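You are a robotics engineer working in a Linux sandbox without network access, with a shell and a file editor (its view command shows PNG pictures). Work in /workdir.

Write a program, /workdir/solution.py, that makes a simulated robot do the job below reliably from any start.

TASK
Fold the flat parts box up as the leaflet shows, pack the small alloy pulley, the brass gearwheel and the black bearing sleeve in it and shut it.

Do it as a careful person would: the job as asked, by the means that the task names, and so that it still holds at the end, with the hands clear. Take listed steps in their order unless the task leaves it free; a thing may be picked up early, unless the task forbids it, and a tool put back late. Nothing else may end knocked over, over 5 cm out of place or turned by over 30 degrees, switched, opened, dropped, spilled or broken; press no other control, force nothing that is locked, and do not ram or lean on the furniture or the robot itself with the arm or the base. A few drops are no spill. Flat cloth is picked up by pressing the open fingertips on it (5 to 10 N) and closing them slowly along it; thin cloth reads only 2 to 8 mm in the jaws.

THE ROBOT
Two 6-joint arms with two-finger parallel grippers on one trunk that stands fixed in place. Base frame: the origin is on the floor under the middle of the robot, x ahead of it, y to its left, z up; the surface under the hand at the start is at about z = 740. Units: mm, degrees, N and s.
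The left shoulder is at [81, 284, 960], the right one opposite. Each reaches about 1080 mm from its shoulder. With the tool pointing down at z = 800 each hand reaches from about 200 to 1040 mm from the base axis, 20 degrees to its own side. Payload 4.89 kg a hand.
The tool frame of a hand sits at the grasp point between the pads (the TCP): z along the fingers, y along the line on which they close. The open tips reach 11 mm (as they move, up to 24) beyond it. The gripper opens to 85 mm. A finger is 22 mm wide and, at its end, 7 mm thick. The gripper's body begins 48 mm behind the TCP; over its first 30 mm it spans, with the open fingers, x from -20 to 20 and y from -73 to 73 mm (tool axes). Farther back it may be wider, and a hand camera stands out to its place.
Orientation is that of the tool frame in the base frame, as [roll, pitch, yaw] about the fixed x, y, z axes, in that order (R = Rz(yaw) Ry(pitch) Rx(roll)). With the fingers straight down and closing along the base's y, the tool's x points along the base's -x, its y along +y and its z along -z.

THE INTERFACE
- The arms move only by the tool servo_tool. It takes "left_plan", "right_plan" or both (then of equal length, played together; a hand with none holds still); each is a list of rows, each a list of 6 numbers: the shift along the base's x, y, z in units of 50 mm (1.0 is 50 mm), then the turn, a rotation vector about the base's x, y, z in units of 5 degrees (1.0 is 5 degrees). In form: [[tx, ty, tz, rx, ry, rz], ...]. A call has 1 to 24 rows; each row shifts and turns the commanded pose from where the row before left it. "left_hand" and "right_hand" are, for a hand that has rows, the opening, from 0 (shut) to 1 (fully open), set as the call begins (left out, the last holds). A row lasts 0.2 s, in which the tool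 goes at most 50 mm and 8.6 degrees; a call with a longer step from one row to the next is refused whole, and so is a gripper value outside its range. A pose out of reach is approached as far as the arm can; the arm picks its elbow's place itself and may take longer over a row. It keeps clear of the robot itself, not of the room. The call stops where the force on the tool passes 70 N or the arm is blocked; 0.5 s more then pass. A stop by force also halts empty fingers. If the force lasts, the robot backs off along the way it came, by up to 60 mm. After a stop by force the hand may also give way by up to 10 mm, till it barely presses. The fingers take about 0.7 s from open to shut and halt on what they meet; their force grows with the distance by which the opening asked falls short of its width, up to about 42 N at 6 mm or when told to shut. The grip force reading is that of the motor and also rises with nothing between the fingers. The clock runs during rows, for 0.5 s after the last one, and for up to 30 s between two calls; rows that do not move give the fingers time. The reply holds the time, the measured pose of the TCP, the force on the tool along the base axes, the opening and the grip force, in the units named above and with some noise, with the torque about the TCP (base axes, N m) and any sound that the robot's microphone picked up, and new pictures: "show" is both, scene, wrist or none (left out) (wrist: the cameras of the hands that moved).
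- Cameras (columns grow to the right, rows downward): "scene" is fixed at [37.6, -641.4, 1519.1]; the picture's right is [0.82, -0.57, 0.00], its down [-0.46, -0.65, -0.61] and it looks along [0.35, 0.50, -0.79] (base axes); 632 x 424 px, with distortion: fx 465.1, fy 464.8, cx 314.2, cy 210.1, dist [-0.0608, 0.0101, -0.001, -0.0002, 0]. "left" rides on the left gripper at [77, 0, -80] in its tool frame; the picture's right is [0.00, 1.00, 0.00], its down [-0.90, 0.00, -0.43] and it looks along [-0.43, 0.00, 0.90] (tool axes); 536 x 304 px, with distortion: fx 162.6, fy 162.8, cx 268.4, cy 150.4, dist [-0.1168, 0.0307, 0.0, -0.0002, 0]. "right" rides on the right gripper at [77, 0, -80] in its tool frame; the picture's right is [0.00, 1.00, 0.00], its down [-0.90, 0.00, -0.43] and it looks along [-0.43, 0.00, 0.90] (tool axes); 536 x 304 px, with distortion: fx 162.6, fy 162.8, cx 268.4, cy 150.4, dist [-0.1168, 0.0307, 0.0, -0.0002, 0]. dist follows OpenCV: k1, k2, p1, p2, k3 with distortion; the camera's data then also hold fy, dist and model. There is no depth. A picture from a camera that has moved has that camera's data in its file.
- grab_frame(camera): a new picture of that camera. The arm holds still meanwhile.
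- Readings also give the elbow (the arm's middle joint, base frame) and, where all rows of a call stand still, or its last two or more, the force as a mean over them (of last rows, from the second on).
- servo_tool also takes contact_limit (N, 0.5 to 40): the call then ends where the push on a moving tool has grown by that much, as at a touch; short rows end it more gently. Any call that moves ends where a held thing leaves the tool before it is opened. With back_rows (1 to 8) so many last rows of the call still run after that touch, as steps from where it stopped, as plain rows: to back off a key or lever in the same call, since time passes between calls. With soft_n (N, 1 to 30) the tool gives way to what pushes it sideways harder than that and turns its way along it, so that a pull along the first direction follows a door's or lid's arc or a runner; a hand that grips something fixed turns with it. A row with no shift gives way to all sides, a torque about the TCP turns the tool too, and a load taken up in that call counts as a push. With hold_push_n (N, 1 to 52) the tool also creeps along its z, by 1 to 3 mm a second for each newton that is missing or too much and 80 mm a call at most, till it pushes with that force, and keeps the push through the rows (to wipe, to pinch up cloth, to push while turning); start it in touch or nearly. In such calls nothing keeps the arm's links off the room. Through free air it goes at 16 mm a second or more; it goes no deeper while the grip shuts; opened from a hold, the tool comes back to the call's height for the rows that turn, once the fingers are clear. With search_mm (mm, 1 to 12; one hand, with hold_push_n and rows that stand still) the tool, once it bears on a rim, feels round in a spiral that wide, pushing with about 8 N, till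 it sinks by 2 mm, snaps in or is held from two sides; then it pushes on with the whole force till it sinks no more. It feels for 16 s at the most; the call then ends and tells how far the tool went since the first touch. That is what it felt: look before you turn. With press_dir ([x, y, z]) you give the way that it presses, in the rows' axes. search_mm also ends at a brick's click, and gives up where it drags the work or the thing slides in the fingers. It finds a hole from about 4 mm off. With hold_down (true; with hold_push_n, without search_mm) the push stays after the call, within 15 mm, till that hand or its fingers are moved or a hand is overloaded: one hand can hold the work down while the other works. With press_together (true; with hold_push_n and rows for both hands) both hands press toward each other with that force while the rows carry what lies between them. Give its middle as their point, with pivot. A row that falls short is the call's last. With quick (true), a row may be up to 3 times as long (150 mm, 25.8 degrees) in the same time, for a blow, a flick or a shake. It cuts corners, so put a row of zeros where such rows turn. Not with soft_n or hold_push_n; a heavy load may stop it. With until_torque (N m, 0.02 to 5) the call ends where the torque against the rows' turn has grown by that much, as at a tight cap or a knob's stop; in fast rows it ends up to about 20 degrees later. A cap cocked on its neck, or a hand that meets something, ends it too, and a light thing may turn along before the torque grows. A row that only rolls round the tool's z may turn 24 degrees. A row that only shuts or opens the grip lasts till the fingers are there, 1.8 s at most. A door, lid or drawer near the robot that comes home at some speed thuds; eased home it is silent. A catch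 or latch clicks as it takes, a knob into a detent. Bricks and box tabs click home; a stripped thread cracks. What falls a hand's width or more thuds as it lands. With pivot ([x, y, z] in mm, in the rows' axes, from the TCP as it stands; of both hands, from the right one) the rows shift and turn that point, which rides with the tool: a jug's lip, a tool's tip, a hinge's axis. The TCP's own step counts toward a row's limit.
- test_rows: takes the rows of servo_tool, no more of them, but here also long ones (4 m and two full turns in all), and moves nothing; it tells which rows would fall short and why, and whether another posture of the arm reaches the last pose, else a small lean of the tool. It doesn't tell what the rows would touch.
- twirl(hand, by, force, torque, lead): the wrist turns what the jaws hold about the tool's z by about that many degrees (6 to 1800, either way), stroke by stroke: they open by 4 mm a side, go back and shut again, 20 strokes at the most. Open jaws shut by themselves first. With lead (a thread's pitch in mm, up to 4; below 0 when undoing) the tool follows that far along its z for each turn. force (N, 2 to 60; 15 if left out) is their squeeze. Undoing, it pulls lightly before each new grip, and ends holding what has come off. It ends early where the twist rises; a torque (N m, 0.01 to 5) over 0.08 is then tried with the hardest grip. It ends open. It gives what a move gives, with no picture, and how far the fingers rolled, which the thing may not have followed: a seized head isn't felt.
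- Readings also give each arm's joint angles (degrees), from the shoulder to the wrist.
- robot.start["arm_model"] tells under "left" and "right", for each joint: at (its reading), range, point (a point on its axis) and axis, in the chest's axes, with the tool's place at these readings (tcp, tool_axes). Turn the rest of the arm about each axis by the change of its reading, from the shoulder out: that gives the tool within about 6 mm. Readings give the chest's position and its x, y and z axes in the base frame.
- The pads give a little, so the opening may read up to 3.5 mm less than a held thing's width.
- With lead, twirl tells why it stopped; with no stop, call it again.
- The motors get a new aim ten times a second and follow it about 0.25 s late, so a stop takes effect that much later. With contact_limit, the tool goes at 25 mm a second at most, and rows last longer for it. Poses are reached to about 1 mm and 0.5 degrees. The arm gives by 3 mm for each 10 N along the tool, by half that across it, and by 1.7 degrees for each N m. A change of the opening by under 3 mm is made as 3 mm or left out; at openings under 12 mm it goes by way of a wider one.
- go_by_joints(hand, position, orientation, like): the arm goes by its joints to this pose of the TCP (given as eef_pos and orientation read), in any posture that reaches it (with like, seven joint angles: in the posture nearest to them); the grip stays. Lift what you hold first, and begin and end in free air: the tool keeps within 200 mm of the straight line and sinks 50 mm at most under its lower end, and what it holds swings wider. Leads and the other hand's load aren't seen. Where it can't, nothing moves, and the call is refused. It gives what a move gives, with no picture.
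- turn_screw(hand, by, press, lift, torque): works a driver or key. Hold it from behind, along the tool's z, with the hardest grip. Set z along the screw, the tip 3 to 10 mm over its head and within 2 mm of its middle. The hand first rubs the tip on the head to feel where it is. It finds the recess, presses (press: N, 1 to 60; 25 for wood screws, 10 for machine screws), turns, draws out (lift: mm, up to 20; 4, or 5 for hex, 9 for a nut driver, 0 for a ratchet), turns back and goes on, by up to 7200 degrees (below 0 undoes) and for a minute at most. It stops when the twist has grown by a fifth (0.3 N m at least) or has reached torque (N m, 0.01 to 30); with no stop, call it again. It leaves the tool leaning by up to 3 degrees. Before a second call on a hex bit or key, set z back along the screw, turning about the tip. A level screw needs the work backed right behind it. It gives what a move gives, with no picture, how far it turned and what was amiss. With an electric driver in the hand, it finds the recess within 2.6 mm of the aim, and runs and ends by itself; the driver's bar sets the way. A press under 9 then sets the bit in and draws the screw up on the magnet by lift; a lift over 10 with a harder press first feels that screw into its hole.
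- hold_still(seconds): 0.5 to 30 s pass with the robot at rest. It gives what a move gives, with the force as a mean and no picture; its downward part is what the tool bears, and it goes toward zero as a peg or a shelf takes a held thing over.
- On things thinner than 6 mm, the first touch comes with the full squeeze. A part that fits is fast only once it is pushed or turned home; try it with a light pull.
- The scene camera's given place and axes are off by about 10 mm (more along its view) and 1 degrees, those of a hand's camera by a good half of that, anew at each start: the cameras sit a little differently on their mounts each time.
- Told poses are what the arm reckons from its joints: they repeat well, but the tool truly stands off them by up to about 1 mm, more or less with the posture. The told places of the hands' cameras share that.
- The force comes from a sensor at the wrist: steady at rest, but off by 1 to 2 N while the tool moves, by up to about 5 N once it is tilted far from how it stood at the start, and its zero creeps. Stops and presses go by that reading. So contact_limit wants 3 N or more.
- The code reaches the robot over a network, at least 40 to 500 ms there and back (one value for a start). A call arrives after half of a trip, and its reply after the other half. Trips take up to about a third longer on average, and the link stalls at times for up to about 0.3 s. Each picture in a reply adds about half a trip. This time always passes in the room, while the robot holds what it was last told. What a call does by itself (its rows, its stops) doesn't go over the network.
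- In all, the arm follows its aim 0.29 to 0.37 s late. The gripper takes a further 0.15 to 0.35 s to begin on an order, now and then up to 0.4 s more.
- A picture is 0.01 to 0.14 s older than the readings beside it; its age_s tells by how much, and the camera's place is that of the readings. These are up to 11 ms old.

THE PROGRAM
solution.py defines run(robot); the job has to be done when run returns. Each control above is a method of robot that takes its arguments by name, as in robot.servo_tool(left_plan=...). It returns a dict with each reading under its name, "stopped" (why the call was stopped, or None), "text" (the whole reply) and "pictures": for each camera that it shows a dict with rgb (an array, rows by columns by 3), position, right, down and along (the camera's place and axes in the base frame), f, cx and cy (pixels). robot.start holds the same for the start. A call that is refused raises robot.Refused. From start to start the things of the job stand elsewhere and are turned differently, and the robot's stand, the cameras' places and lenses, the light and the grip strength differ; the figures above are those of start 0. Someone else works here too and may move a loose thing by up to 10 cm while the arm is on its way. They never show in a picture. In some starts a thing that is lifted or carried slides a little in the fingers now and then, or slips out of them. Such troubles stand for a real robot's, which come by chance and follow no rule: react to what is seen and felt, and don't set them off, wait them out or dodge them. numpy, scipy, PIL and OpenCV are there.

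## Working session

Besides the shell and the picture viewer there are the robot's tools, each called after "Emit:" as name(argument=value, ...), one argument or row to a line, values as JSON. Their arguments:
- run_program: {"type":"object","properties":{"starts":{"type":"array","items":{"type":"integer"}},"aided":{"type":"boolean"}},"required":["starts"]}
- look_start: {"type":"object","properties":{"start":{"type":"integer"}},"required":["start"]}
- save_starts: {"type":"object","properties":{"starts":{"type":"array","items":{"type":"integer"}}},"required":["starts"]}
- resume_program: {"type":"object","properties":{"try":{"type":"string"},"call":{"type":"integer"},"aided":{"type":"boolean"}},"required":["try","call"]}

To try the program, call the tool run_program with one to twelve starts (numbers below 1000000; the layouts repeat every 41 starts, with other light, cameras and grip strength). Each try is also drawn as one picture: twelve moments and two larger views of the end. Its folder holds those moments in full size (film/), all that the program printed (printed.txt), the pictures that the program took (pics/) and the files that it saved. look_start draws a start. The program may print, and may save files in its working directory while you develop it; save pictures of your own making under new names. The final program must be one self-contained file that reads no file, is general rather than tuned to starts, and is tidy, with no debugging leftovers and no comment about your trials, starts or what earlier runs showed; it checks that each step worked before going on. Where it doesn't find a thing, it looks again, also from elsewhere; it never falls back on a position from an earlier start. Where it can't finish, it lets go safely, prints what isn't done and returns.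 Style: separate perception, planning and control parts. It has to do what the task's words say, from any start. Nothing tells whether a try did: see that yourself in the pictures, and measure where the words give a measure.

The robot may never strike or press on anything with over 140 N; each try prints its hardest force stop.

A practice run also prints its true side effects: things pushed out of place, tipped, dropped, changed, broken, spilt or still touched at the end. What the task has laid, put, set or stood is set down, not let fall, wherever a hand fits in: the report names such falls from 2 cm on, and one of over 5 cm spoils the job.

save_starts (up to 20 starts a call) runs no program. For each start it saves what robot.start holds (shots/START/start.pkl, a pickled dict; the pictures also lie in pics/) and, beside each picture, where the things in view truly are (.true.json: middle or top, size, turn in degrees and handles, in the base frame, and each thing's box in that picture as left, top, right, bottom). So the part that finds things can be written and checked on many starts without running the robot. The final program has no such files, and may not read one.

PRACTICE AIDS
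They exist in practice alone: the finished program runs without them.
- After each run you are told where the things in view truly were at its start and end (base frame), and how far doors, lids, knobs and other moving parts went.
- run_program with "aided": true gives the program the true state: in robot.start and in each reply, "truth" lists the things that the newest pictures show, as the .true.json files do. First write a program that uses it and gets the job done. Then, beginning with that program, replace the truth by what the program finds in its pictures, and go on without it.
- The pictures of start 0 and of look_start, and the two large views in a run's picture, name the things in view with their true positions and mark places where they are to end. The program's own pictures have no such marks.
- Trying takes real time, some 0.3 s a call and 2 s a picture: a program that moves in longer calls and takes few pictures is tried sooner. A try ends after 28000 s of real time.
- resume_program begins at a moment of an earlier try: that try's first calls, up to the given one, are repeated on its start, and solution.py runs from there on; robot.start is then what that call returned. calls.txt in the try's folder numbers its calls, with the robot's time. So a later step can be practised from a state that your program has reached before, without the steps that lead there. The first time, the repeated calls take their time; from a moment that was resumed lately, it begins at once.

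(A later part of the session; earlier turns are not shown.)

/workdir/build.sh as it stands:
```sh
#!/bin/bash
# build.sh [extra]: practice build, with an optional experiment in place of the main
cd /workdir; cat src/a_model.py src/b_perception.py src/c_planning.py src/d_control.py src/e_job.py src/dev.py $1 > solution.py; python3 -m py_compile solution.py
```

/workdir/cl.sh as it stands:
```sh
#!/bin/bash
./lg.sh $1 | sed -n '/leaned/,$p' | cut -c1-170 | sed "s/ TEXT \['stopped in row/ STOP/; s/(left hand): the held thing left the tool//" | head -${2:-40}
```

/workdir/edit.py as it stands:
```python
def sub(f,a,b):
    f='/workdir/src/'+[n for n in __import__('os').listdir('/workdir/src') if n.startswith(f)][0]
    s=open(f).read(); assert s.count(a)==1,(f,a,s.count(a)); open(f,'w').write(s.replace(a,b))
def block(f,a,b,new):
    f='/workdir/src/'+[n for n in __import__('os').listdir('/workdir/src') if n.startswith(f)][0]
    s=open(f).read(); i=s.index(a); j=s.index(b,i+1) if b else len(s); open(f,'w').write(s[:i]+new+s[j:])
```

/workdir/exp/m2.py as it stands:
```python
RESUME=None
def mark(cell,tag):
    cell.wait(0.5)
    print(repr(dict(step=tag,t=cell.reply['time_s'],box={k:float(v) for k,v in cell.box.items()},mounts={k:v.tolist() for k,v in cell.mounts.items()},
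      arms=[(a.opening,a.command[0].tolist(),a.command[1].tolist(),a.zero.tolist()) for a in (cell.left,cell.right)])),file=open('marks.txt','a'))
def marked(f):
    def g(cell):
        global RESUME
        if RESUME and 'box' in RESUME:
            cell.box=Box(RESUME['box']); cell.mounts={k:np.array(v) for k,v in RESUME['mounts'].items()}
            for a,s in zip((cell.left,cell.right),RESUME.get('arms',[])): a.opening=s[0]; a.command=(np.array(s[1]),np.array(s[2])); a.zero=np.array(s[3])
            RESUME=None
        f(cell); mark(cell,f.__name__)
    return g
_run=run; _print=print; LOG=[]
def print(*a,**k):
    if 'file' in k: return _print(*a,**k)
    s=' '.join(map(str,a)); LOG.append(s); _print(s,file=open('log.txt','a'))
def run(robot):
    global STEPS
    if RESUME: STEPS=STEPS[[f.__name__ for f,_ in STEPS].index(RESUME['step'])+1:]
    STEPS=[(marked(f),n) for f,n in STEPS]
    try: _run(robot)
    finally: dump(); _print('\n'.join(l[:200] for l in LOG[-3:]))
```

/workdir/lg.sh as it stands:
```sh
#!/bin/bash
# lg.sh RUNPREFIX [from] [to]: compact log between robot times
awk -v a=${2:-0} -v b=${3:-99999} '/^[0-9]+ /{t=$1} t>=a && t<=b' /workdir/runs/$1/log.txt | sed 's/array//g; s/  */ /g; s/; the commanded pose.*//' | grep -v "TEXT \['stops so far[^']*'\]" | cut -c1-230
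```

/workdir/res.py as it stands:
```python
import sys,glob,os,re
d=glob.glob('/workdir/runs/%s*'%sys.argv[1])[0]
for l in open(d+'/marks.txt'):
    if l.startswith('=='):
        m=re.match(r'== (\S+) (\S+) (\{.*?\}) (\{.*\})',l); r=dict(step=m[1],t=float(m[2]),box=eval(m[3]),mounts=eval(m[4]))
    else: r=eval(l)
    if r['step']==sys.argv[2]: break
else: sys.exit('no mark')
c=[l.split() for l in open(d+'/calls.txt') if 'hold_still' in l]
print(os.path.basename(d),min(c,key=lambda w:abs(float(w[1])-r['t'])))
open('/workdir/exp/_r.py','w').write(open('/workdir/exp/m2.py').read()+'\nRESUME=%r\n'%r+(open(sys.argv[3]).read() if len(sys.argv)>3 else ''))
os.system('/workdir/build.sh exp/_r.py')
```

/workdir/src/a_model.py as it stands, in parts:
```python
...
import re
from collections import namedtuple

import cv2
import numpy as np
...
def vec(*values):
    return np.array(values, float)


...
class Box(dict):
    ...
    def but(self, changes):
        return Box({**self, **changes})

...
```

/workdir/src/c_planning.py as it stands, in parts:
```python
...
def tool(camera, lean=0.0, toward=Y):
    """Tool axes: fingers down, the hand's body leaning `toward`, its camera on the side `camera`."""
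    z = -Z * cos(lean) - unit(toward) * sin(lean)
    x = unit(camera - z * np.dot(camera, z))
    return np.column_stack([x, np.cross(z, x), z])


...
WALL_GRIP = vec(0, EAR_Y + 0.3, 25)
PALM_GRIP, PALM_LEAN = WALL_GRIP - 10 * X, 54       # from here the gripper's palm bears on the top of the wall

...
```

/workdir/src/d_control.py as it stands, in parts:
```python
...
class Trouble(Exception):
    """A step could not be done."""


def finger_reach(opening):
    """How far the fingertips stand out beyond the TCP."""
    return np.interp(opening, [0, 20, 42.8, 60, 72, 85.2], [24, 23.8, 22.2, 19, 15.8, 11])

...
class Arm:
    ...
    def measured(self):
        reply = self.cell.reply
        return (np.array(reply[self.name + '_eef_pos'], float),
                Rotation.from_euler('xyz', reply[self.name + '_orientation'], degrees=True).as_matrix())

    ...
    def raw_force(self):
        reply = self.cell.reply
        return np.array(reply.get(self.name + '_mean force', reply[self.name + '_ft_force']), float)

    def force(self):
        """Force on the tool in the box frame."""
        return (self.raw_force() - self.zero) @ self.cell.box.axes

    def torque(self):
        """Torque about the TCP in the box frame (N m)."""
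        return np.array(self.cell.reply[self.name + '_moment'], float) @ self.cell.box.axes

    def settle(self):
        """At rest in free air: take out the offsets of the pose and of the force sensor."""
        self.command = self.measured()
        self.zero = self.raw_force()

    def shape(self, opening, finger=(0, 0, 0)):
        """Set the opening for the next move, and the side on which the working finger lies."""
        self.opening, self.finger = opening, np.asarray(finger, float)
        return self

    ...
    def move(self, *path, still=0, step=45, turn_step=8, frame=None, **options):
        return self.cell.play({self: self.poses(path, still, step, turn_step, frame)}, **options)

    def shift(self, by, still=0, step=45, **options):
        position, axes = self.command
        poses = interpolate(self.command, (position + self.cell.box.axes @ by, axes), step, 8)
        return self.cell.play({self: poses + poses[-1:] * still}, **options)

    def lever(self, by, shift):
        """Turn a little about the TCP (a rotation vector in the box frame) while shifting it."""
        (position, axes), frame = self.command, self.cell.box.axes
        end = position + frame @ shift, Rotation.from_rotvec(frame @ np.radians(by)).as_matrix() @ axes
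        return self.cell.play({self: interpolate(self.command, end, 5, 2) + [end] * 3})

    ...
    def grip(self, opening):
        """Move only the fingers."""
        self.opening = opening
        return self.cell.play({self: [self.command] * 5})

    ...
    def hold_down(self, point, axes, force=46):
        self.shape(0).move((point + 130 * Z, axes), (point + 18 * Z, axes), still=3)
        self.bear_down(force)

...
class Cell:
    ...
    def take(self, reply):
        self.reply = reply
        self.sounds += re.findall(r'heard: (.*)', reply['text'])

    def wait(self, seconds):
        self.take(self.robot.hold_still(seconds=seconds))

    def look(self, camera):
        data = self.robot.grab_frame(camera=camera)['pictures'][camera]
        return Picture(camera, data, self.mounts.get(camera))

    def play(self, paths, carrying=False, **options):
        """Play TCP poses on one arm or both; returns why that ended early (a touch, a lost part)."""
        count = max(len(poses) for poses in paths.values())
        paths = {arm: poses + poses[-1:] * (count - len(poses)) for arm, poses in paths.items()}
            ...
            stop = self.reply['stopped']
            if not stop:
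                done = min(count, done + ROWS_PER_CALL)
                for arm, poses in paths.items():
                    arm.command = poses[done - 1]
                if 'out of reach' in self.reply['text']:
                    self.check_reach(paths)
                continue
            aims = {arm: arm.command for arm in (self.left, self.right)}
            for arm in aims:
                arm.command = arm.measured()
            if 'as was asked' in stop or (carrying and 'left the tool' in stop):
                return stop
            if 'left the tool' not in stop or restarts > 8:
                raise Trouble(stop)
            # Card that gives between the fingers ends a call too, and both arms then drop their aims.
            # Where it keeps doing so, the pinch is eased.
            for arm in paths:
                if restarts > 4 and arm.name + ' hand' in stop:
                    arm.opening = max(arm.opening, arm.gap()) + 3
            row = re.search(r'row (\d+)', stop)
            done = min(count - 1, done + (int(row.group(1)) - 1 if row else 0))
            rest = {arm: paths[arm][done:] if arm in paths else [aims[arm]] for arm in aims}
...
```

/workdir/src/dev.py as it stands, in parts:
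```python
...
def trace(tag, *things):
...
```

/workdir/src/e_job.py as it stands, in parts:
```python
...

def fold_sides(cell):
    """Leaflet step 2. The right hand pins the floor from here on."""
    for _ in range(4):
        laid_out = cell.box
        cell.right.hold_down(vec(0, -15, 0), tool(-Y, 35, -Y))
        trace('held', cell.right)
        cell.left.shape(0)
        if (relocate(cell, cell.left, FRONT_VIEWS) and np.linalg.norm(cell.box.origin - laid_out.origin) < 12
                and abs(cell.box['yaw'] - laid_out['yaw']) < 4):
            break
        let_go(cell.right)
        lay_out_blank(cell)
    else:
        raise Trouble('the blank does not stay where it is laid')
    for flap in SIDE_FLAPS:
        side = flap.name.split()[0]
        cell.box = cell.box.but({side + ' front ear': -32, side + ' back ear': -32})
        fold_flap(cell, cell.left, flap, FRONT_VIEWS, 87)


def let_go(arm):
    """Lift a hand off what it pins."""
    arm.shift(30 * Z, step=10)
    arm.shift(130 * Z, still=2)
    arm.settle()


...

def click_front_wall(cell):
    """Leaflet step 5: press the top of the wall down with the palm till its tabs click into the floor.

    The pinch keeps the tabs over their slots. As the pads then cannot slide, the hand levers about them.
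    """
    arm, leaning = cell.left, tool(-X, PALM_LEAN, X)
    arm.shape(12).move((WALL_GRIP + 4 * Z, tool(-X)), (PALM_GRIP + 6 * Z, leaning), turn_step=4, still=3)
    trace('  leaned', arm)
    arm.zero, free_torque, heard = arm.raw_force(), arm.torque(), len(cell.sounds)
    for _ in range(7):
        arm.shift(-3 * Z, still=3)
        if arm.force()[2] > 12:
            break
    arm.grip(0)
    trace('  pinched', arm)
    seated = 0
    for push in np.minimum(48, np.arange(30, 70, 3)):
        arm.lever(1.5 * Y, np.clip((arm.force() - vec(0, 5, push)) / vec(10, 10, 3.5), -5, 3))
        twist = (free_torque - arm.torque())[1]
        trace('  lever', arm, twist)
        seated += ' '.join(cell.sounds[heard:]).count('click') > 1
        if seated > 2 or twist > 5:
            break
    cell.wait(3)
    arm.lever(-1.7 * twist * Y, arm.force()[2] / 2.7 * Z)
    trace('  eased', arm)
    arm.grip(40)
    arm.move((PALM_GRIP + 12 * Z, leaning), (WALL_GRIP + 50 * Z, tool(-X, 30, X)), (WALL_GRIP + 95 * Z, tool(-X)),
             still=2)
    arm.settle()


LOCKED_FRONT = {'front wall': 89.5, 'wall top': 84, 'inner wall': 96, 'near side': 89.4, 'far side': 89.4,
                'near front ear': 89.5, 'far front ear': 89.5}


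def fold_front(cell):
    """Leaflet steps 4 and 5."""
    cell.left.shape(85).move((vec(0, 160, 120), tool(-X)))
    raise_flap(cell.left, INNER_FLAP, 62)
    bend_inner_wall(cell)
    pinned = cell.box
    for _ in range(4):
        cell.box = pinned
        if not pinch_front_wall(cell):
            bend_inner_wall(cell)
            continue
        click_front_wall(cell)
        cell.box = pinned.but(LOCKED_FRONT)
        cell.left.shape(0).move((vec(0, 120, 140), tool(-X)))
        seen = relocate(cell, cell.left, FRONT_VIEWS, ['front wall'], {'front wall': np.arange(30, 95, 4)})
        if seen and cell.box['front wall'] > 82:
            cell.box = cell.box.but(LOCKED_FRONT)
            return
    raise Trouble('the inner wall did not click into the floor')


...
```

```bash
cd /workdir && python3 - <<'E'
from edit import *
block('e_','def click_front_wall(','LOCKED_FRONT =','''def click_front_wall(cell):
    """Leaflet step 5: press the top of the wall down with the palm till its tabs click into the floor.

    The pinch keeps the tabs over their slots. As the pads then cannot slide, the hand levers about them.
    """
    arm = cell.left
    arm.shape(12).move((WALL_GRIP + 4 * Z, tool(-X)), (PALM_GRIP + 6 * Z, PALM_AXES), turn_step=4, still=3)
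    trace('  leaned', arm)
    arm.zero, free_torque, heard = arm.raw_force(), arm.torque(), len(cell.sounds)
    for _ in range(7):
        arm.shift(-3 * Z, still=3)
        if arm.force()[2] > 12:
            break
    arm.grip(0)
    trace('  pinched', arm)
    for push in np.minimum(42, np.arange(30, 66, 3)):
        arm.lever(1.5 * Y, np.clip((arm.force() - vec(0, 5, push)) / vec(10, 10, 3.5), -5, 3))
        twist = (free_torque - arm.torque())[1]
        trace('  lever', arm, twist)
        if ' '.join(cell.sounds[heard:]).count('click') > 1 or twist > 5:
            break
    arm.lever(-1.7 * twist * Y, (arm.force()[2] - 5) / 2.7 * Z)
    trace('  eased', arm)


def flatten_wall_top(cell):
    """With the pinch loosened, the palm presses the top of the wall level and lets its creases set."""
    arm = cell.left
    arm.grip(14)
    trace('  loose', arm)
    for _ in range(8):
        arm.shift(np.clip((arm.force()[2] - 52) / 3.2, -5, 0) * Z, still=3)
        trace('  flatten', arm)
        if arm.force()[2] > 46:
            break
    cell.wait(3)
    arm.shift(arm.force()[2] / 2.7 * Z, step=5, still=2)


def leave_front_wall(cell):
    arm = cell.left
    arm.grip(40)
    arm.move((PALM_GRIP + 12 * Z, PALM_AXES), (WALL_GRIP + 50 * Z, tool(-X, 30, X)), (WALL_GRIP + 95 * Z, tool(-X)),
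             still=2)
    arm.settle()


''')
sub('c_',"PALM_GRIP, PALM_LEAN = WALL_GRIP - 10 * X, 54       # from here the gripper's palm bears on the top of the wall",
"PALM_GRIP, PALM_AXES = WALL_GRIP - 10 * X, tool(-X, 54, X)      # from here the palm bears on the top of the wall")
sub('e_','''        click_front_wall(cell)
        cell.box = pinned.but(LOCKED_FRONT)
''','''        with suppress(Overload):
            click_front_wall(cell)
            flatten_wall_top(cell)
        leave_front_wall(cell)
        cell.box = pinned.but(LOCKED_FRONT)
''')
sub('e_','''        cell.box = pinned
        if not pinch''','''        cell.box = pinned
        if cell.right.force()[2] < 20:
            let_go(cell.right)
            pin_floor(cell)
        if not pinch''')
sub('e_','''        cell.right.hold_down(vec(0, -15, 0), tool(-Y, 35, -Y))
''','''        pin_floor(cell)
''')
sub('e_','''def fold_sides(cell):''','''def pin_floor(cell):
    cell.right.hold_down(vec(0, -15, 0), tool(-Y, 35, -Y))


def fold_sides(cell):''')
sub('d_','''    """A step could not be done."""
''','''    """A step could not be done."""


class Overload(Trouble):
    """The robot stopped because the force on a hand passed its limit."""
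''')
sub('d_',"                raise Trouble(stop)","                raise (Overload if 'passed its limit' in stop else Trouble)(stop)")
sub('a_',"from collections import namedtuple\n","from collections import namedtuple\nfrom contextlib import suppress\n")
E
grep -n "PALM_LEAN" src/*; python3 res.py 072_start11 fold_front_ears exp/x_stop.py; cat exp/x_stop.py
```

```text
072_start11 ['94', '236.0', 's', 'hold_still']
def _stop(cell): raise Trouble('exp')
STEPS[4]=(_stop,'x')
```

```bash
cd /workdir && python3 - <<'E'
from edit import *
sub('d_','''        self.sounds += re.findall(r'heard: (.*)', reply['text'])
''','''        self.sounds += re.findall(r'heard: (.*)', reply['text'])
        if 'passed its limit' in (reply['stopped'] or ''):
            self.drop_aims()
            raise Overload('the force on a hand passed its limit')

    def drop_aims(self):
        """After a stop both arms aim at where they stand. Returns the aims that they had."""
        aims = {arm: arm.command for arm in (self.left, self.right)}
        for arm in aims:
            arm.command = arm.measured()
        return aims
''')
sub('d_','''            aims = {arm: arm.command for arm in (self.left, self.right)}
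            for arm in aims:
                arm.command = arm.measured()
            if 'as was''','''            aims = self.drop_aims()
            if 'as was''')
sub('d_',"                raise (Overload if 'passed its limit' in stop else Trouble)(stop)","                raise Trouble(stop)")
E
grep -rh "as was asked\|passed its limit" runs/*/printed.txt runs/*/log.txt 2>/dev/null | sed 's/[0-9]\+/N/g' | cut -c1-200 | sort | uniq -c | sort -rn | head -12; python3 res.py 072_start11 fold_front_ears exp/x_stop.py
```

```text
      9 STOP stopped in row N (left hand): the force on the tool changed by as much as was asked; the commanded pose now lies on the row's line, as far along as the tool got
      4 stopped in row N (right hand): the force on the tool changed by as much as was asked; the commanded pose now lies on the row's line, as far along as the tool got
      4 STOP stopped in row N (right hand): the force on the tool changed by as much as was asked; the commanded pose now lies on the row's line, as far along as the tool got
      3    TEXT ['stops so far: N, the hardest at N N', 'stopped in row N (right hand): the force on the tool passed its limit at N N (the readings are from after the stop); the commanded pose is now the meas
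      2 Stopped: stopped in row N (left hand): the force on the tool passed its limit at N N (the readings are from after the stop); the commanded pose is now the measured one. Not done: folding and locking t
      2 STOP stopped in row N (left hand): the force on the tool passed its limit at N N (the readings are from after the stop); the commanded pose is now the measured one
      2    TEXT ['stops so far: N, the hardest at N N', 'stopped in row N (left hand): the force on the tool passed its limit at N N (the readings are from after the stop); the commanded pose is now the measu
      1 The left hand could not be taken clear: stopped in row N (right hand): the force on the tool passed its limit at N N (the readings are from after the stop); the commanded pose is now the measured one.
      1 The left hand could not be taken clear: stopped in row N (right hand): the force on the tool passed its limit at N N (the readings are from after the stop); the commanded pose is now the measured one
      1 Stopped: stopped in row N (right hand): the force on the tool passed its limit at N N (the readings are from after the stop); the commanded pose is now the measured one. Not done: laying the blank out
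      1 Stopped: stopped in row N (right hand): the force on the tool passed its limit at N N (the readings are from after the stop); the commanded pose is now the measured one. Not done: folding and locking 
      1 Stopped: stopped in row N (right hand): the force on the tool passed its limit at N N (the readings are from after the stop) (hand on the other arm); the commanded pose is now the measured one. Not do
072_start11 ['94', '236.0', 's', 'hold_still']
```

Emit:
resume_program(
  try="072_start11",
  call=94,
  aided=true,
)

```text
start 11: the program ran to its end; ended at 381 s after 63 calls; force stops 0; side effects: none; picture: runs/073_start11/film.png
truly, at the start (base frame, mm): flat parts box middle [404.0, -237.0, 741.0], turned -171.0 degrees; small alloy pulley middle [335.0, 52.0, 748.0], turned 150.0 degrees; flat parts box inside top [404.0, -239.0, 743.0], turned -171.0 degrees; brass gearwheel middle [452.0, 58.0, 748.0], turned -115.0 degrees; black bearing sleeve middle [552.0, 93.0, 748.0], turned -88.0 degrees; flat parts box left back ear middle [538.0, -329.0, 741.0], turned to 0.0 degrees (shut 90.0, open 0.0); flat parts box left lid wing middle [546.0, -442.0, 741.0], turned to 0.0 degrees (shut 90.0, open 0.0); flat parts box left side middle [520.0, -218.0, 741.0], turned to 0.0 degrees (shut 90.0, open 0.0); flat parts box back wall middle [422.0, -349.0, 741.0], turned to -0.0 degrees (shut 90.0, open 0.0); flat parts box lid middle [439.0, -455.0, 741.0], turned to 0.0 degrees (shut 90.0, open 0.0); leaflet middle [831.0, -174.0, 873.0], turned -96.0 degrees; flat parts box left front ear middle [502.0, -107.0, 741.0], turned to -0.0 degrees (shut 90.0, open 0.0); flat parts box lid flap middle [455.0, -557.0,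 741.0], turned to 0.0 degrees (shut 90.0, open 0.0); flat parts box right back ear middle [305.0, -367.0, 741.0], turned to 0.0 degrees (shut 90.0, open 0.0); flat parts box inner wall middle [376.0, -67.0, 741.0], turned to -0.0 degrees (shut 90.0, open 0.0); flat parts box right lid wing middle [333.0, -476.0, 741.0], turned to 0.0 degrees (shut 90.0, open 0.0)
truly, at the end (base frame, mm): flat parts box middle [440.0, -259.0, 741.0], turned -173.0 degrees; small alloy pulley middle [335.0, 52.0, 748.0], turned 150.0 degrees; flat parts box inside top [440.0, -261.0, 743.0], turned -173.0 degrees; brass gearwheel middle [452.0, 58.0, 748.0], turned -115.0 degrees; black bearing sleeve middle [552.0, 93.0, 748.0], turned -88.0 degrees; flat parts box lid flap middle [478.0, -581.0, 742.0], turned to 0.0 degrees (shut 90.0, open 0.0); flat parts box lid middle [466.0, -479.0, 742.0], turned to -0.2 degrees (shut 90.0, open 0.0); flat parts box left lid wing middle [573.0, -469.0, 742.0], turned to 0.0 degrees (shut 90.0, open 0.0); flat parts box right lid wing middle [360.0, -495.0, 742.0], turned to 0.0 degrees (shut 90.0, open 0.0); flat parts box left back ear middle [561.0, -352.0, 768.0], turned to -37.0 degrees (shut 90.0, open 0.0); flat parts box back wall middle [453.0, -371.0, 742.0], turned to 0.2 degrees (shut 90.0, open 0.0); flat parts box right back ear middle [346.0, -379.0, 768.0], turned to -32.0 degrees (shut 90.0, open 0.0); flat parts box left side middle [531.0, -248.0, 768.0], turned to 89.4 degrees (shut 90.0, open 0.0); flat parts box right side middle [349.0, -270.0, 768.0], turned to 89.4 degrees (shut 90.0, open 0.0)
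truly, parts that move: flat parts box left back ear turns from 90 (shut) to 0 (open) degrees: 0 at the start, -69.2 to 0.1 on the way, -37 at the end; flat parts box left lid wing turns from 90 (shut) to 0 (open) degrees: 0 at the start, 0 to 0.1 on the way, 0 at the end; flat parts box left side turns from 90 (shut) to 0 (open) degrees: 0 at the start, 0 to 158.1 on the way, 89.4 at the end; flat parts box back wall turns from 90 (shut) to 0 (open) degrees: -0 at the start, -0 to 0.3 on the way, 0.2 at the end; flat parts box lid turns from 90 (shut) to 0 (open) degrees: 0 at the start, -0.3 to 0 on the way, -0.2 at the end; flat parts box left front ear turns from 90 (shut) to 0 (open) degrees: -0 at the start, -69.2 to 143.7 on the way, 89.6 at the end; flat parts box lid flap turns from 90 (shut) to 0 (open) degrees: 0 at the start, 0 to 0 on the way, 0 at the end; flat parts box right back ear turns from 90 (shut) to 0 (open) degrees: 0 at the start, -62.1 to 0.1 on the way, -32 at the end
367 look x=440.8 y=-258.9 yaw=7.0 front wall=88.7 agree 0.90 n 94 
      TRUE fw=90 iw=89 lbe=-37 lfe=90 ls=89 rbe=-32 rfe=90 rs=89 wt=90 @440,-259,7
Stopped: exp. Not done: x; folding the back wall up; folding the lid's wings and tuck; packing the pulley, the gearwheel and the sleeve; shutting the lid.
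```

```bash
cd /workdir && ./cl.sh 073_start11 30;  python3 res.py 072_start40 fold_front_ears exp/x_stop.py
```

```text
315 leaned l tip [-8.3 82.1 32.2] F [ 2.9 -5.7 6.6] op 12.0
326 pinched l tip [-8.3 83.2 22. ] F [-6.3 3.6 15.8] op 9.2
328 lever l tip [-8.3 83.2 22.1] F [-8.5 9.2 27.8] op 9.2 0.9
330 lever l tip [-8.2 83.1 22. ] F [-8. 9.5 31.2] op 9.2 2.8
332 lever l tip [-8.3 83.1 22. ] F [-6.7 9.1 33.4] op 9.2 3.4
334 lever l tip [-8.3 83. 21.9] F [-9.1 11.3 36.2] op 9.6 3.6
 TEXT ['heard: click, click']
336 lever l tip [-8.6 82.8 22. ] F [-8.7 11.6 42.5] op 9.6 4.1
338 eased l tip [-9. 83. 21.9] F [ 7.7 -3.9 0.4] op 9.6
341 loose l tip [-9.1 82.9 22.6] F [-2.6 5.3 -2.4] op 14.4
343 flatten l tip [-8.9 83.5 21.6] F [ 3. 0.3 14.1] op 14.4
345 flatten l tip [-8.5 83.1 19.9] F [ 0.3 3.5 26. ] op 14.4
347 flatten l tip [-7.9 82.7 18.5] F [-2.3 3.8 36. ] op 14.4
349 flatten l tip [-7.2 81.9 17.5] F [-3.2 5.7 46.3] op 14.4
367 look x=440.8 y=-258.9 yaw=7.0 front wall=88.7 agree 0.90 n 94 
 TRUE fw=90 iw=89 lbe=-37 lfe=90 ls=89 rbe=-32 rfe=90 rs=89 wt=90 @440,-259,7
Stopped: exp. Not done: x; folding the back wall up; folding the lid's wings and tuck; packing the pulley, the gearwheel and the sleeve; shutting the lid.
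072_start40 ['123', '273.4', 's', 'hold_still']
```

```bash
cd /workdir && ./build.sh exp/m2.py; cp -r src bak/src_074
```

```text
(no output)
```

Emit:
run_program(
  starts=[13,14,15,16,17,21,24,29,31,33],
  aided=true,
)

```text
start 13: the program ran to its end; ended at 774 s after 341 calls; force stops 0; side effects: none; picture: runs/074_start13/film.png
truly, at the start (base frame, mm): flat parts box middle [442.0, -169.0, 741.0], turned 176.0 degrees; small alloy pulley middle [585.0, 142.0, 748.0], turned 46.0 degrees; flat parts box inside top [442.0, -171.0, 743.0], turned 176.0 degrees; brass gearwheel middle [632.0, 47.0, 748.0], turned 140.0 degrees; black bearing sleeve middle [322.0, 124.0, 748.0], turned 42.0 degrees; flat parts box left back ear middle [551.0, -291.0, 741.0], turned to 0.0 degrees (shut 90.0, open 0.0); flat parts box left side middle [560.0, -179.0, 741.0], turned to 0.0 degrees (shut 90.0, open 0.0); flat parts box back wall middle [433.0, -282.0, 741.0], turned to -0.0 degrees (shut 90.0, open 0.0); flat parts box left lid wing middle [532.0, -402.0, 741.0], turned to 0.0 degrees (shut 90.0, open 0.0); flat parts box left front ear middle [568.0, -66.0, 741.0], turned to -0.0 degrees (shut 90.0, open 0.0); flat parts box lid middle [425.0, -390.0, 741.0], turned to 0.0 degrees (shut 90.0, open 0.0); flat parts box front wall middle [451.0, -56.0, 741.0], turned to -0.0 degrees (shut 90.0, open 0.0); leaflet middle [828.0, -78.0, 873.0], turned -84.0 degrees; flat parts box right back ear middle [315.0, -272.0, 741.0], turned to 0.0 degrees (shut 90.0, open 0.0); flat parts box wall top middle [453.0, -27.0, 741.0], turned to -0.0 degrees (shut 90.0, open 0.0); flat parts box right side middle [324.0, -160.0, 741.0],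 turned to 0.0 degrees (shut 90.0, open 0.0)
truly, at the end (base frame, mm): flat parts box middle [443.0, -252.0, 741.0], turned -175.0 degrees; small alloy pulley middle [406.0, -270.0, 751.0], turned 46.0 degrees; flat parts box inside top [443.0, -254.0, 743.0], turned -175.0 degrees; brass gearwheel middle [481.0, -264.0, 751.0], turned 139.0 degrees; black bearing sleeve middle [441.0, -224.0, 751.0], turned -48.0 degrees; flat parts box back wall middle [451.0, -339.0, 768.0], turned to 87.6 degrees (shut 90.0, open 0.0); flat parts box left back ear middle [513.0, -329.0, 768.0], turned to 89.4 degrees (shut 90.0, open 0.0); flat parts box right back ear middle [389.0, -341.0, 768.0], turned to 89.4 degrees (shut 90.0, open 0.0); flat parts box lid middle [444.0, -259.0, 795.0], turned to 91.7 degrees (shut 90.0, open 0.0); flat parts box left lid wing middle [528.0, -248.0, 775.0], turned to 95.8 degrees (shut 90.0, open 0.0); flat parts box left side middle [535.0, -243.0, 768.0], turned to 89.4 degrees (shut 90.0, open 0.0); flat parts box right lid wing middle [359.0, -263.0, 775.0], turned to 95.6 degrees (shut 90.0, open 0.0)
truly, parts that move: flat parts box left back ear turns from 90 (shut) to 0 (open) degrees: 0 at the start, -68.2 to 150.7 on the way, 89.4 at the end; flat parts box left side turns from 90 (shut) to 0 (open) degrees: 0 at the start, 0 to 157.8 on the way, 89.4 at the end; flat parts box back wall turns from 90 (shut) to 0 (open) degrees: -0 at the start, -0 to 90.5 on the way, 87.6 at the end; flat parts box left lid wing turns from 90 (shut) to 0 (open) degrees: 0 at the start, 0 to 163.9 on the way, 95.8 at the end; flat parts box left front ear turns from 90 (shut) to 0 (open) degrees: -0 at the start, -68.2 to 144.3 on the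 way, 89.6 at the end; flat parts box lid turns from 90 (shut) to 0 (open) degrees: 0 at the start, -1.2 to 91.7 on the way, 91.7 at the end; flat parts box front wall turns from 90 (shut) to 0 (open) degrees: -0 at the start, -0.1 to 90.5 on the way, 89.5 at the end; flat parts box right back ear turns from 90 (shut) to 0 (open) degrees: 0 at the start, -66.7 to 147.4 on the way, 89.4 at the end
763 look x=442.4 y=-252.4 yaw=5.2 agree 0.96 n 304 
      TRUE bw=88 fw=90 iw=91 lbe=89 lfe=90 llw=96 ls=89 lid=92 lf=88 rbe=89 rfe=90 rlw=96 rs=89 wt=88 @443,-252,5
The box is folded, packed and shut.

start 14: the program ran to its end; ended at 820 s after 359 calls; force stops 0; side effects: none; picture: runs/074_start14/film.png
truly, at the start (base frame, mm): flat parts box middle [430.0, -202.0, 741.0], turned 174.0 degrees; small alloy pulley middle [518.0, 121.0, 748.0], turned 82.0 degrees; flat parts box inside top [430.0, -204.0, 743.0], turned 174.0 degrees; brass gearwheel middle [383.0, 218.0, 748.0], turned -103.0 degrees; black bearing sleeve middle [384.0, 86.0, 748.0], turned -134.0 degrees; flat parts box left back ear middle [536.0, -326.0, 741.0], turned to 0.0 degrees (shut 90.0, open 0.0); flat parts box left side middle [547.0, -214.0, 741.0], turned to 0.0 degrees (shut 90.0, open 0.0); leaflet middle [780.0, -164.0, 873.0], turned -85.0 degrees; flat parts box left lid wing middle [514.0, -437.0, 741.0], turned to 0.0 degrees (shut 90.0, open 0.0); flat parts box back wall middle [418.0, -315.0, 741.0], turned to -0.0 degrees (shut 90.0, open 0.0); flat parts box left front ear middle [559.0, -102.0, 741.0], turned to -0.0 degrees (shut 90.0, open 0.0); flat parts box lid middle [407.0, -422.0, 741.0], turned to 0.0 degrees (shut 90.0, open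 0.0); flat parts box front wall middle [441.0, -90.0, 741.0], turned to -0.0 degrees (shut 90.0, open 0.0); flat parts box wall top middle [444.0, -60.0, 741.0], turned to -0.0 degrees (shut 90.0, open 0.0); flat parts box right back ear middle [301.0, -302.0, 741.0], turned to 0.0 degrees (shut 90.0, open 0.0); flat parts box inner wall middle [447.0, -31.0, 741.0], turned to -0.0 degrees (shut 90.0, open 0.0)
truly, at the end (base frame, mm): flat parts box middle [447.0, -262.0, 741.0], turned -175.0 degrees; small alloy pulley middle [411.0, -279.0, 751.0], turned 81.0 degrees; flat parts box inside top [447.0, -263.0, 743.0], turned -175.0 degrees; brass gearwheel middle [445.0, -227.0, 751.0], turned 168.0 degrees; black bearing sleeve middle [485.0, -274.0, 751.0], turned -133.0 degrees; flat parts box back wall middle [455.0, -349.0, 768.0], turned to 87.6 degrees (shut 90.0, open 0.0); flat parts box left back ear middle [517.0, -339.0, 768.0], turned to 89.4 degrees (shut 90.0, open 0.0); flat parts box right back ear middle [392.0, -350.0, 768.0], turned to 89.5 degrees (shut 90.0, open 0.0); flat parts box lid middle [448.0, -269.0, 795.0], turned to 92.0 degrees (shut 90.0, open 0.0); flat parts box left lid wing middle [532.0, -258.0, 775.0], turned to 95.4 degrees (shut 90.0, open 0.0); flat parts box left side middle [539.0, -254.0, 768.0], turned to 89.3 degrees (shut 90.0, open 0.0); flat parts box right lid wing middle [363.0, -273.0, 775.0], turned to 96.0 degrees (shut 90.0, open 0.0); flat parts box right side middle [356.0, -270.0, 768.0], turned to 89.3 degrees (shut 90.0, open 0.0)
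truly, parts that move: flat parts box left back ear turns from 90 (shut) to 0 (open) degrees: 0 at the start, -69.1 to 153.5 on the way, 89.4 at the end; flat parts box left side turns from 90 (shut) to 0 (open) degrees: 0 at the start, 0 to 158.1 on the way, 89.3 at the end; flat parts box left lid wing turns from 90 (shut) to 0 (open) degrees: 0 at the start, 0 to 163 on the way, 95.4 at the end; flat parts box back wall turns from 90 (shut) to 0 (open) degrees: -0 at the start, -0 to 90.5 on the way, 87.6 at the end; flat parts box left front ear turns from 90 (shut) to 0 (open) degrees: -0 at the start, -69.1 to 145 on the way, 89.6 at the end; flat parts box lid turns from 90 (shut) to 0 (open) degrees: 0 at the start, -1.2 to 92 on the way, 92 at the end; flat parts box front wall turns from 90 (shut) to 0 (open) degrees: -0 at the start, -0.1 to 90.5 on the way, 89.5 at the end; flat parts box wall top turns from 90 (shut) to 0 (open) degrees: -0 at the start, -0.3 to 91.1 on the way, 87.6 at the end
809 look x=448.4 y=-262.9 yaw=5.3 agree 0.98 n 315 
      TRUE bw=88 fw=90 iw=92 lbe=89 lfe=90 llw=95 ls=89 lid=92 lf=88 rbe=90 rfe=90 rlw=96 rs=89 wt=88 @447,-262,5
The box is folded, packed and shut.

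start 15: the program ran to its end; ended at 866 s after 372 calls; force stops 0; side effects: none; picture: runs/074_start15/film.png
truly, at the start (base frame, mm): flat parts box middle [469.0, -125.0, 741.0], turned 156.0 degrees; small alloy pulley middle [490.0, 173.0, 748.0], turned -164.0 degrees; flat parts box inside top [469.0, -127.0, 743.0], turned 156.0 degrees; brass gearwheel middle [675.0, 113.0, 748.0], turned -93.0 degrees; black bearing sleeve middle [662.0, 196.0, 748.0], turned 6.0 degrees; flat parts box left side middle [577.0, -174.0, 741.0], turned to 0.0 degrees (shut 90.0, open 0.0); flat parts box left back ear middle [531.0, -276.0, 741.0], turned to 0.0 degrees (shut 90.0, open 0.0); flat parts box back wall middle [423.0, -229.0, 741.0], turned to -0.0 degrees (shut 90.0, open 0.0); flat parts box left front ear middle [623.0, -71.0, 741.0], turned to -0.0 degrees (shut 90.0, open 0.0); flat parts box front wall middle [516.0, -22.0, 741.0], turned to -0.0 degrees (shut 90.0, open 0.0); flat parts box left lid wing middle [476.0, -374.0, 741.0], turned to 0.0 degrees (shut 90.0, open 0.0); flat parts box wall top middle [528.0, 5.0, 741.0], turned to -0.0 degrees (shut 90.0, open 0.0); flat parts box lid middle [379.0, -327.0, 741.0], turned to -0.0 degrees (shut 90.0, open 0.0); flat parts box right side middle [361.0, -77.0, 741.0], turned to 0.0 degrees (shut 90.0, open 0.0); flat parts box right back ear middle [316.0, -180.0, 741.0], turned to 0.0 degrees (shut 90.0, open 0.0); flat parts box inner wall middle [540.0, 32.0, 741.0], turned to -0.0 degrees (shut 90.0, open 0.0)
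truly, at the end (base frame, mm): flat parts box middle [466.0, -260.0, 741.0], turned -178.0 degrees; small alloy pulley middle [429.0, -276.0, 751.0], turned -164.0 degrees; flat parts box inside top [466.0, -262.0, 743.0], turned -178.0 degrees; brass gearwheel middle [504.0, -273.0, 751.0], turned -93.0 degrees; black bearing sleeve middle [467.0, -222.0, 751.0], turned -83.0 degrees; flat parts box back wall middle [470.0, -348.0, 768.0], turned to 87.6 degrees (shut 90.0, open 0.0); flat parts box left back ear middle [532.0, -341.0, 768.0], turned to 89.4 degrees (shut 90.0, open 0.0); flat parts box right back ear middle [408.0, -346.0, 768.0], turned to 89.5 degrees (shut 90.0, open 0.0); flat parts box lid middle [467.0, -267.0, 796.0], turned to 91.7 degrees (shut 90.0, open 0.0); flat parts box left lid wing middle [551.0, -260.0, 775.0], turned to 95.7 degrees (shut 90.0, open 0.0); flat parts box left side middle [558.0, -256.0, 768.0], turned to 89.2 degrees (shut 90.0, open 0.0); flat parts box right lid wing middle [382.0, -267.0, 775.0], turned to 96.8 degrees (shut 90.0, open 0.0); flat parts box right side middle [375.0, -264.0, 768.0], turned to 89.4 degrees (shut 90.0, open 0.0)
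truly, parts that move: flat parts box left side turns from 90 (shut) to 0 (open) degrees: 0 at the start, 0 to 158 on the way, 89.2 at the end; flat parts box left back ear turns from 90 (shut) to 0 (open) degrees: 0 at the start, -68.7 to 153.8 on the way, 89.4 at the end; flat parts box back wall turns from 90 (shut) to 0 (open) degrees: -0 at the start, -0 to 90.5 on the way, 87.6 at the end; flat parts box left front ear turns from 90 (shut) to 0 (open) degrees: -0 at the start, -68.7 to 144.1 on the way, 89.6 at the end; flat parts box front wall turns from 90 (shut) to 0 (open) degrees: -0 at the start, -0.1 to 90.5 on the way, 89.5 at the end; flat parts box left lid wing turns from 90 (shut) to 0 (open) degrees: 0 at the start, -0.1 to 163.6 on the way, 95.7 at the end; flat parts box wall top turns from 90 (shut) to 0 (open) degrees: -0 at the start, -0.3 to 90.9 on the way, 87.1 at the end; flat parts box lid turns from 90 (shut) to 0 (open) degrees: -0 at the start, -1.1 to 91.7 on the way, 91.7 at the end
855 look x=466.5 y=-259.3 yaw=2.5 agree 0.90 n 284 
      TRUE bw=88 fw=90 iw=92 lbe=89 lfe=90 llw=96 ls=89 lid=92 lf=88 rbe=90 rfe=90 rlw=97 rs=89 wt=87 @466,-260,2
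The box is folded, packed and shut.

start 16: the program ran to its end; ended at 856 s after 375 calls; force stops 0; side effects: none; picture: runs/074_start16/film.png
truly, at the start (base frame, mm): flat parts box middle [460.0, -138.0, 741.0], turned 160.0 degrees; small alloy pulley middle [346.0, 162.0, 748.0], turned 52.0 degrees; flat parts box inside top [460.0, -139.0, 743.0], turned 160.0 degrees; brass gearwheel middle [524.0, 121.0, 748.0], turned 159.0 degrees; black bearing sleeve middle [655.0, -13.0, 748.0], turned 107.0 degrees; flat parts box left back ear middle [533.0, -284.0, 741.0], turned to 0.0 degrees (shut 90.0, open 0.0); flat parts box left lid wing middle [485.0, -386.0, 741.0], turned to 0.0 degrees (shut 90.0, open 0.0); flat parts box left side middle [571.0, -178.0, 741.0], turned to 0.0 degrees (shut 90.0, open 0.0); flat parts box inner wall middle [519.0, 25.0, 741.0], turned to -0.0 degrees (shut 90.0, open 0.0); flat parts box wall top middle [509.0, -3.0, 741.0], turned to -0.0 degrees (shut 90.0, open 0.0); flat parts box lid middle [385.0, -346.0, 741.0], turned to 0.0 degrees (shut 90.0, open 0.0); flat parts box back wall middle [422.0, -244.0, 741.0], turned to -0.0 degrees (shut 90.0, open 0.0); leaflet middle [810.0, -74.0, 873.0], turned -90.0 degrees; flat parts box front wall middle [499.0, -31.0, 741.0], turned to -0.0 degrees (shut 90.0, open 0.0); flat parts box right front ear middle [388.0, 9.0, 741.0], turned to -0.0 degrees (shut 90.0, open 0.0); flat parts box lid flap middle [349.0, -443.0, 741.0], turned to 0.0 degrees (shut 90.0, open 0.0)
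truly, at the end (base frame, mm): flat parts box middle [424.0, -281.0, 741.0], turned -176.0 degrees; small alloy pulley middle [386.0, -299.0, 751.0], turned 51.0 degrees; flat parts box inside top [424.0, -283.0, 743.0], turned -176.0 degrees; brass gearwheel middle [422.0, -248.0, 751.0], turned 69.0 degrees; black bearing sleeve middle [462.0, -293.0, 751.0], turned 109.0 degrees; flat parts box left back ear middle [492.0, -360.0, 768.0], turned to 89.4 degrees (shut 90.0, open 0.0); flat parts box back wall middle [430.0, -369.0, 768.0], turned to 87.6 degrees (shut 90.0, open 0.0); flat parts box right back ear middle [368.0, -369.0, 768.0], turned to 89.4 degrees (shut 90.0, open 0.0); flat parts box lid middle [425.0, -288.0, 795.0], turned to 91.9 degrees (shut 90.0, open 0.0); flat parts box left lid wing middle [509.0, -278.0, 775.0], turned to 95.5 degrees (shut 90.0, open 0.0); flat parts box left side middle [516.0, -274.0, 768.0], turned to 89.2 degrees (shut 90.0, open 0.0); flat parts box right lid wing middle [340.0, -291.0, 775.0], turned to 95.9 degrees (shut 90.0, open 0.0); flat parts box right side middle [333.0, -288.0, 768.0], turned to 89.2 degrees (shut 90.0, open 0.0)
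truly, parts that move: flat parts box left back ear turns from 90 (shut) to 0 (open) degrees: 0 at the start, -67.6 to 151 on the way, 89.4 at the end; flat parts box left lid wing turns from 90 (shut) to 0 (open) degrees: 0 at the start, 0 to 163.4 on the way, 95.5 at the end; flat parts box left side turns from 90 (shut) to 0 (open) degrees: 0 at the start, 0 to 157.7 on the way, 89.2 at the end; flat parts box inner wall turns from 90 (shut) to 0 (open) degrees: -0 at the start, -0 to 131.1 on the way, 92.7 at the end; flat parts box wall top turns from 90 (shut) to 0 (open) degrees: -0 at the start, -0.4 to 90.8 on the way, 86.5 at the end; flat parts box lid turns from 90 (shut) to 0 (open) degrees: 0 at the start, -1.2 to 91.9 on the way, 91.9 at the end; flat parts box back wall turns from 90 (shut) to 0 (open) degrees: -0 at the start, -0 to 90.5 on the way, 87.6 at the end; flat parts box front wall turns from 90 (shut) to 0 (open) degrees: -0 at the start, -0.1 to 90.5 on the way, 89.5 at the end
845 look x=422.9 y=-282.5 yaw=4.0 agree 0.96 n 306 
      TRUE bw=88 fw=90 iw=92 lbe=89 lfe=90 llw=96 ls=89 lid=92 lf=88 rbe=89 rfe=90 rlw=96 rs=89 wt=86 @424,-281,4
The box is folded, packed and shut.

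start 17: the program ran to its end; ended at 802 s after 357 calls; force stops 0; side effects: none; picture: runs/074_start17/film.png
truly, at the start (base frame, mm): flat parts box middle [441.0, -137.0, 741.0], turned 179.0 degrees; small alloy pulley middle [684.0, 108.0, 748.0], turned 114.0 degrees; flat parts box inside top [441.0, -139.0, 743.0], turned 179.0 degrees; brass gearwheel middle [496.0, 178.0, 748.0], turned -23.0 degrees; black bearing sleeve middle [301.0, 79.0, 748.0], turned -54.0 degrees; leaflet middle [775.0, -200.0, 873.0], turned -105.0 degrees; flat parts box left back ear middle [557.0, -252.0, 741.0], turned to 0.0 degrees (shut 90.0, open 0.0); flat parts box left side middle [559.0, -139.0, 741.0], turned to 0.0 degrees (shut 90.0, open 0.0); flat parts box inner wall middle [444.0, 36.0, 741.0], turned to -0.0 degrees (shut 90.0, open 0.0); flat parts box left lid wing middle [545.0, -363.0, 741.0], turned to 0.0 degrees (shut 90.0, open 0.0); flat parts box wall top middle [443.0, 6.0, 741.0], turned to -0.0 degrees (shut 90.0, open 0.0); flat parts box left front ear middle [561.0, -26.0, 741.0], turned to -0.0 degrees (shut 90.0, open 0.0); flat parts box back wall middle [439.0, -250.0, 741.0], turned to -0.0 degrees (shut 90.0, open 0.0); flat parts box front wall middle [443.0, -24.0, 741.0], turned to -0.0 degrees (shut 90.0, open 0.0); flat parts box lid middle [437.0, -358.0, 741.0], turned to 0.0 degrees (shut 90.0, open 0.0); flat parts box right front ear middle [325.0, -22.0, 741.0], turned to -0.0 degrees (shut 90.0, open 0.0)
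truly, at the end (base frame, mm): flat parts box middle [441.0, -247.0, 741.0], turned -174.0 degrees; small alloy pulley middle [404.0, -266.0, 751.0], turned 111.0 degrees; flat parts box inside top [441.0, -248.0, 743.0], turned -174.0 degrees; brass gearwheel middle [438.0, -211.0, 751.0], turned -146.0 degrees; black bearing sleeve middle [478.0, -258.0, 751.0], turned -54.0 degrees; flat parts box back wall middle [450.0, -334.0, 768.0], turned to 87.6 degrees (shut 90.0, open 0.0); flat parts box left back ear middle [512.0, -323.0, 768.0], turned to 89.5 degrees (shut 90.0, open 0.0); flat parts box right back ear middle [388.0, -336.0, 768.0], turned to 89.5 degrees (shut 90.0, open 0.0); flat parts box lid middle [442.0, -254.0, 795.0], turned to 92.2 degrees (shut 90.0, open 0.0); flat parts box left lid wing middle [526.0, -242.0, 774.0], turned to 95.7 degrees (shut 90.0, open 0.0); flat parts box left side middle [532.0, -237.0, 768.0], turned to 89.3 degrees (shut 90.0, open 0.0); flat parts box right lid wing middle [357.0, -259.0, 774.0], turned to 96.8 degrees (shut 90.0, open 0.0)
truly, parts that move: flat parts box left back ear turns from 90 (shut) to 0 (open) degrees: 0 at the start, -68.9 to 151.3 on the way, 89.5 at the end; flat parts box left side turns from 90 (shut) to 0 (open) degrees: 0 at the start, 0 to 158 on the way, 89.3 at the end; flat parts box inner wall turns from 90 (shut) to 0 (open) degrees: -0 at the start, -0 to 127.5 on the way, 91.9 at the end; flat parts box left lid wing turns from 90 (shut) to 0 (open) degrees: 0 at the start, 0 to 163.5 on the way, 95.7 at the end; flat parts box wall top turns from 90 (shut) to 0 (open) degrees: -0 at the start, -0.4 to 92.1 on the way, 87.3 at the end; flat parts box left front ear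 turns from 90 (shut) to 0 (open) degrees: -0 at the start, -68.9 to 143.7 on the way, 89.6 at the end; flat parts box back wall turns from 90 (shut) to 0 (open) degrees: -0 at the start, -0 to 90.5 on the way, 87.6 at the end; flat parts box front wall turns from 90 (shut) to 0 (open) degrees: -0 at the start, -0.1 to 90.5 on the way, 89.5 at the end
792 look x=440.0 y=-247.1 yaw=6.0 agree 0.95 n 286 
      TRUE bw=88 fw=90 iw=92 lbe=90 lfe=90 llw=96 ls=89 lid=92 lf=88 rbe=90 rfe=90 rlw=97 rs=90 wt=87 @441,-247,6
The box is folded, packed and shut.

start 21: the program ran to its end; ended at 942 s after 405 calls; force stops 0; side effects: none; picture: runs/074_start21/film.png
truly, at the start (base frame, mm): flat parts box middle [464.0, -248.0, 741.0], turned 149.0 degrees; small alloy pulley middle [393.0, 120.0, 748.0], turned -113.0 degrees; flat parts box inside top [463.0, -250.0, 743.0], turned 149.0 degrees; brass gearwheel middle [589.0, 189.0, 748.0], turned -84.0 degrees; black bearing sleeve middle [588.0, 52.0, 748.0], turned 82.0 degrees; flat parts box left side middle [565.0, -309.0, 741.0], turned to 0.0 degrees (shut 90.0, open 0.0); flat parts box left back ear middle [508.0, -405.0, 741.0], turned to 0.0 degrees (shut 90.0, open 0.0); flat parts box left front ear middle [623.0, -212.0, 741.0], turned to -0.0 degrees (shut 90.0, open 0.0); flat parts box back wall middle [406.0, -346.0, 741.0], turned to -0.0 degrees (shut 90.0, open 0.0); flat parts box front wall middle [522.0, -151.0, 741.0], turned to -0.0 degrees (shut 90.0, open 0.0); leaflet middle [777.0, -155.0, 873.0], turned -89.0 degrees; flat parts box wall top middle [537.0, -125.0, 741.0], turned to -0.0 degrees (shut 90.0, open 0.0); flat parts box inner wall middle [552.0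, -100.0, 741.0], turned to -0.0 degrees (shut 90.0, open 0.0); flat parts box left lid wing middle [442.0, -497.0, 741.0], turned to 0.0 degrees (shut 90.0, open 0.0); flat parts box right side middle [362.0, -188.0, 741.0], turned to 0.0 degrees (shut 90.0, open 0.0); flat parts box lid middle [351.0, -439.0, 741.0], turned to 0.0 degrees (shut 90.0, open 0.0)
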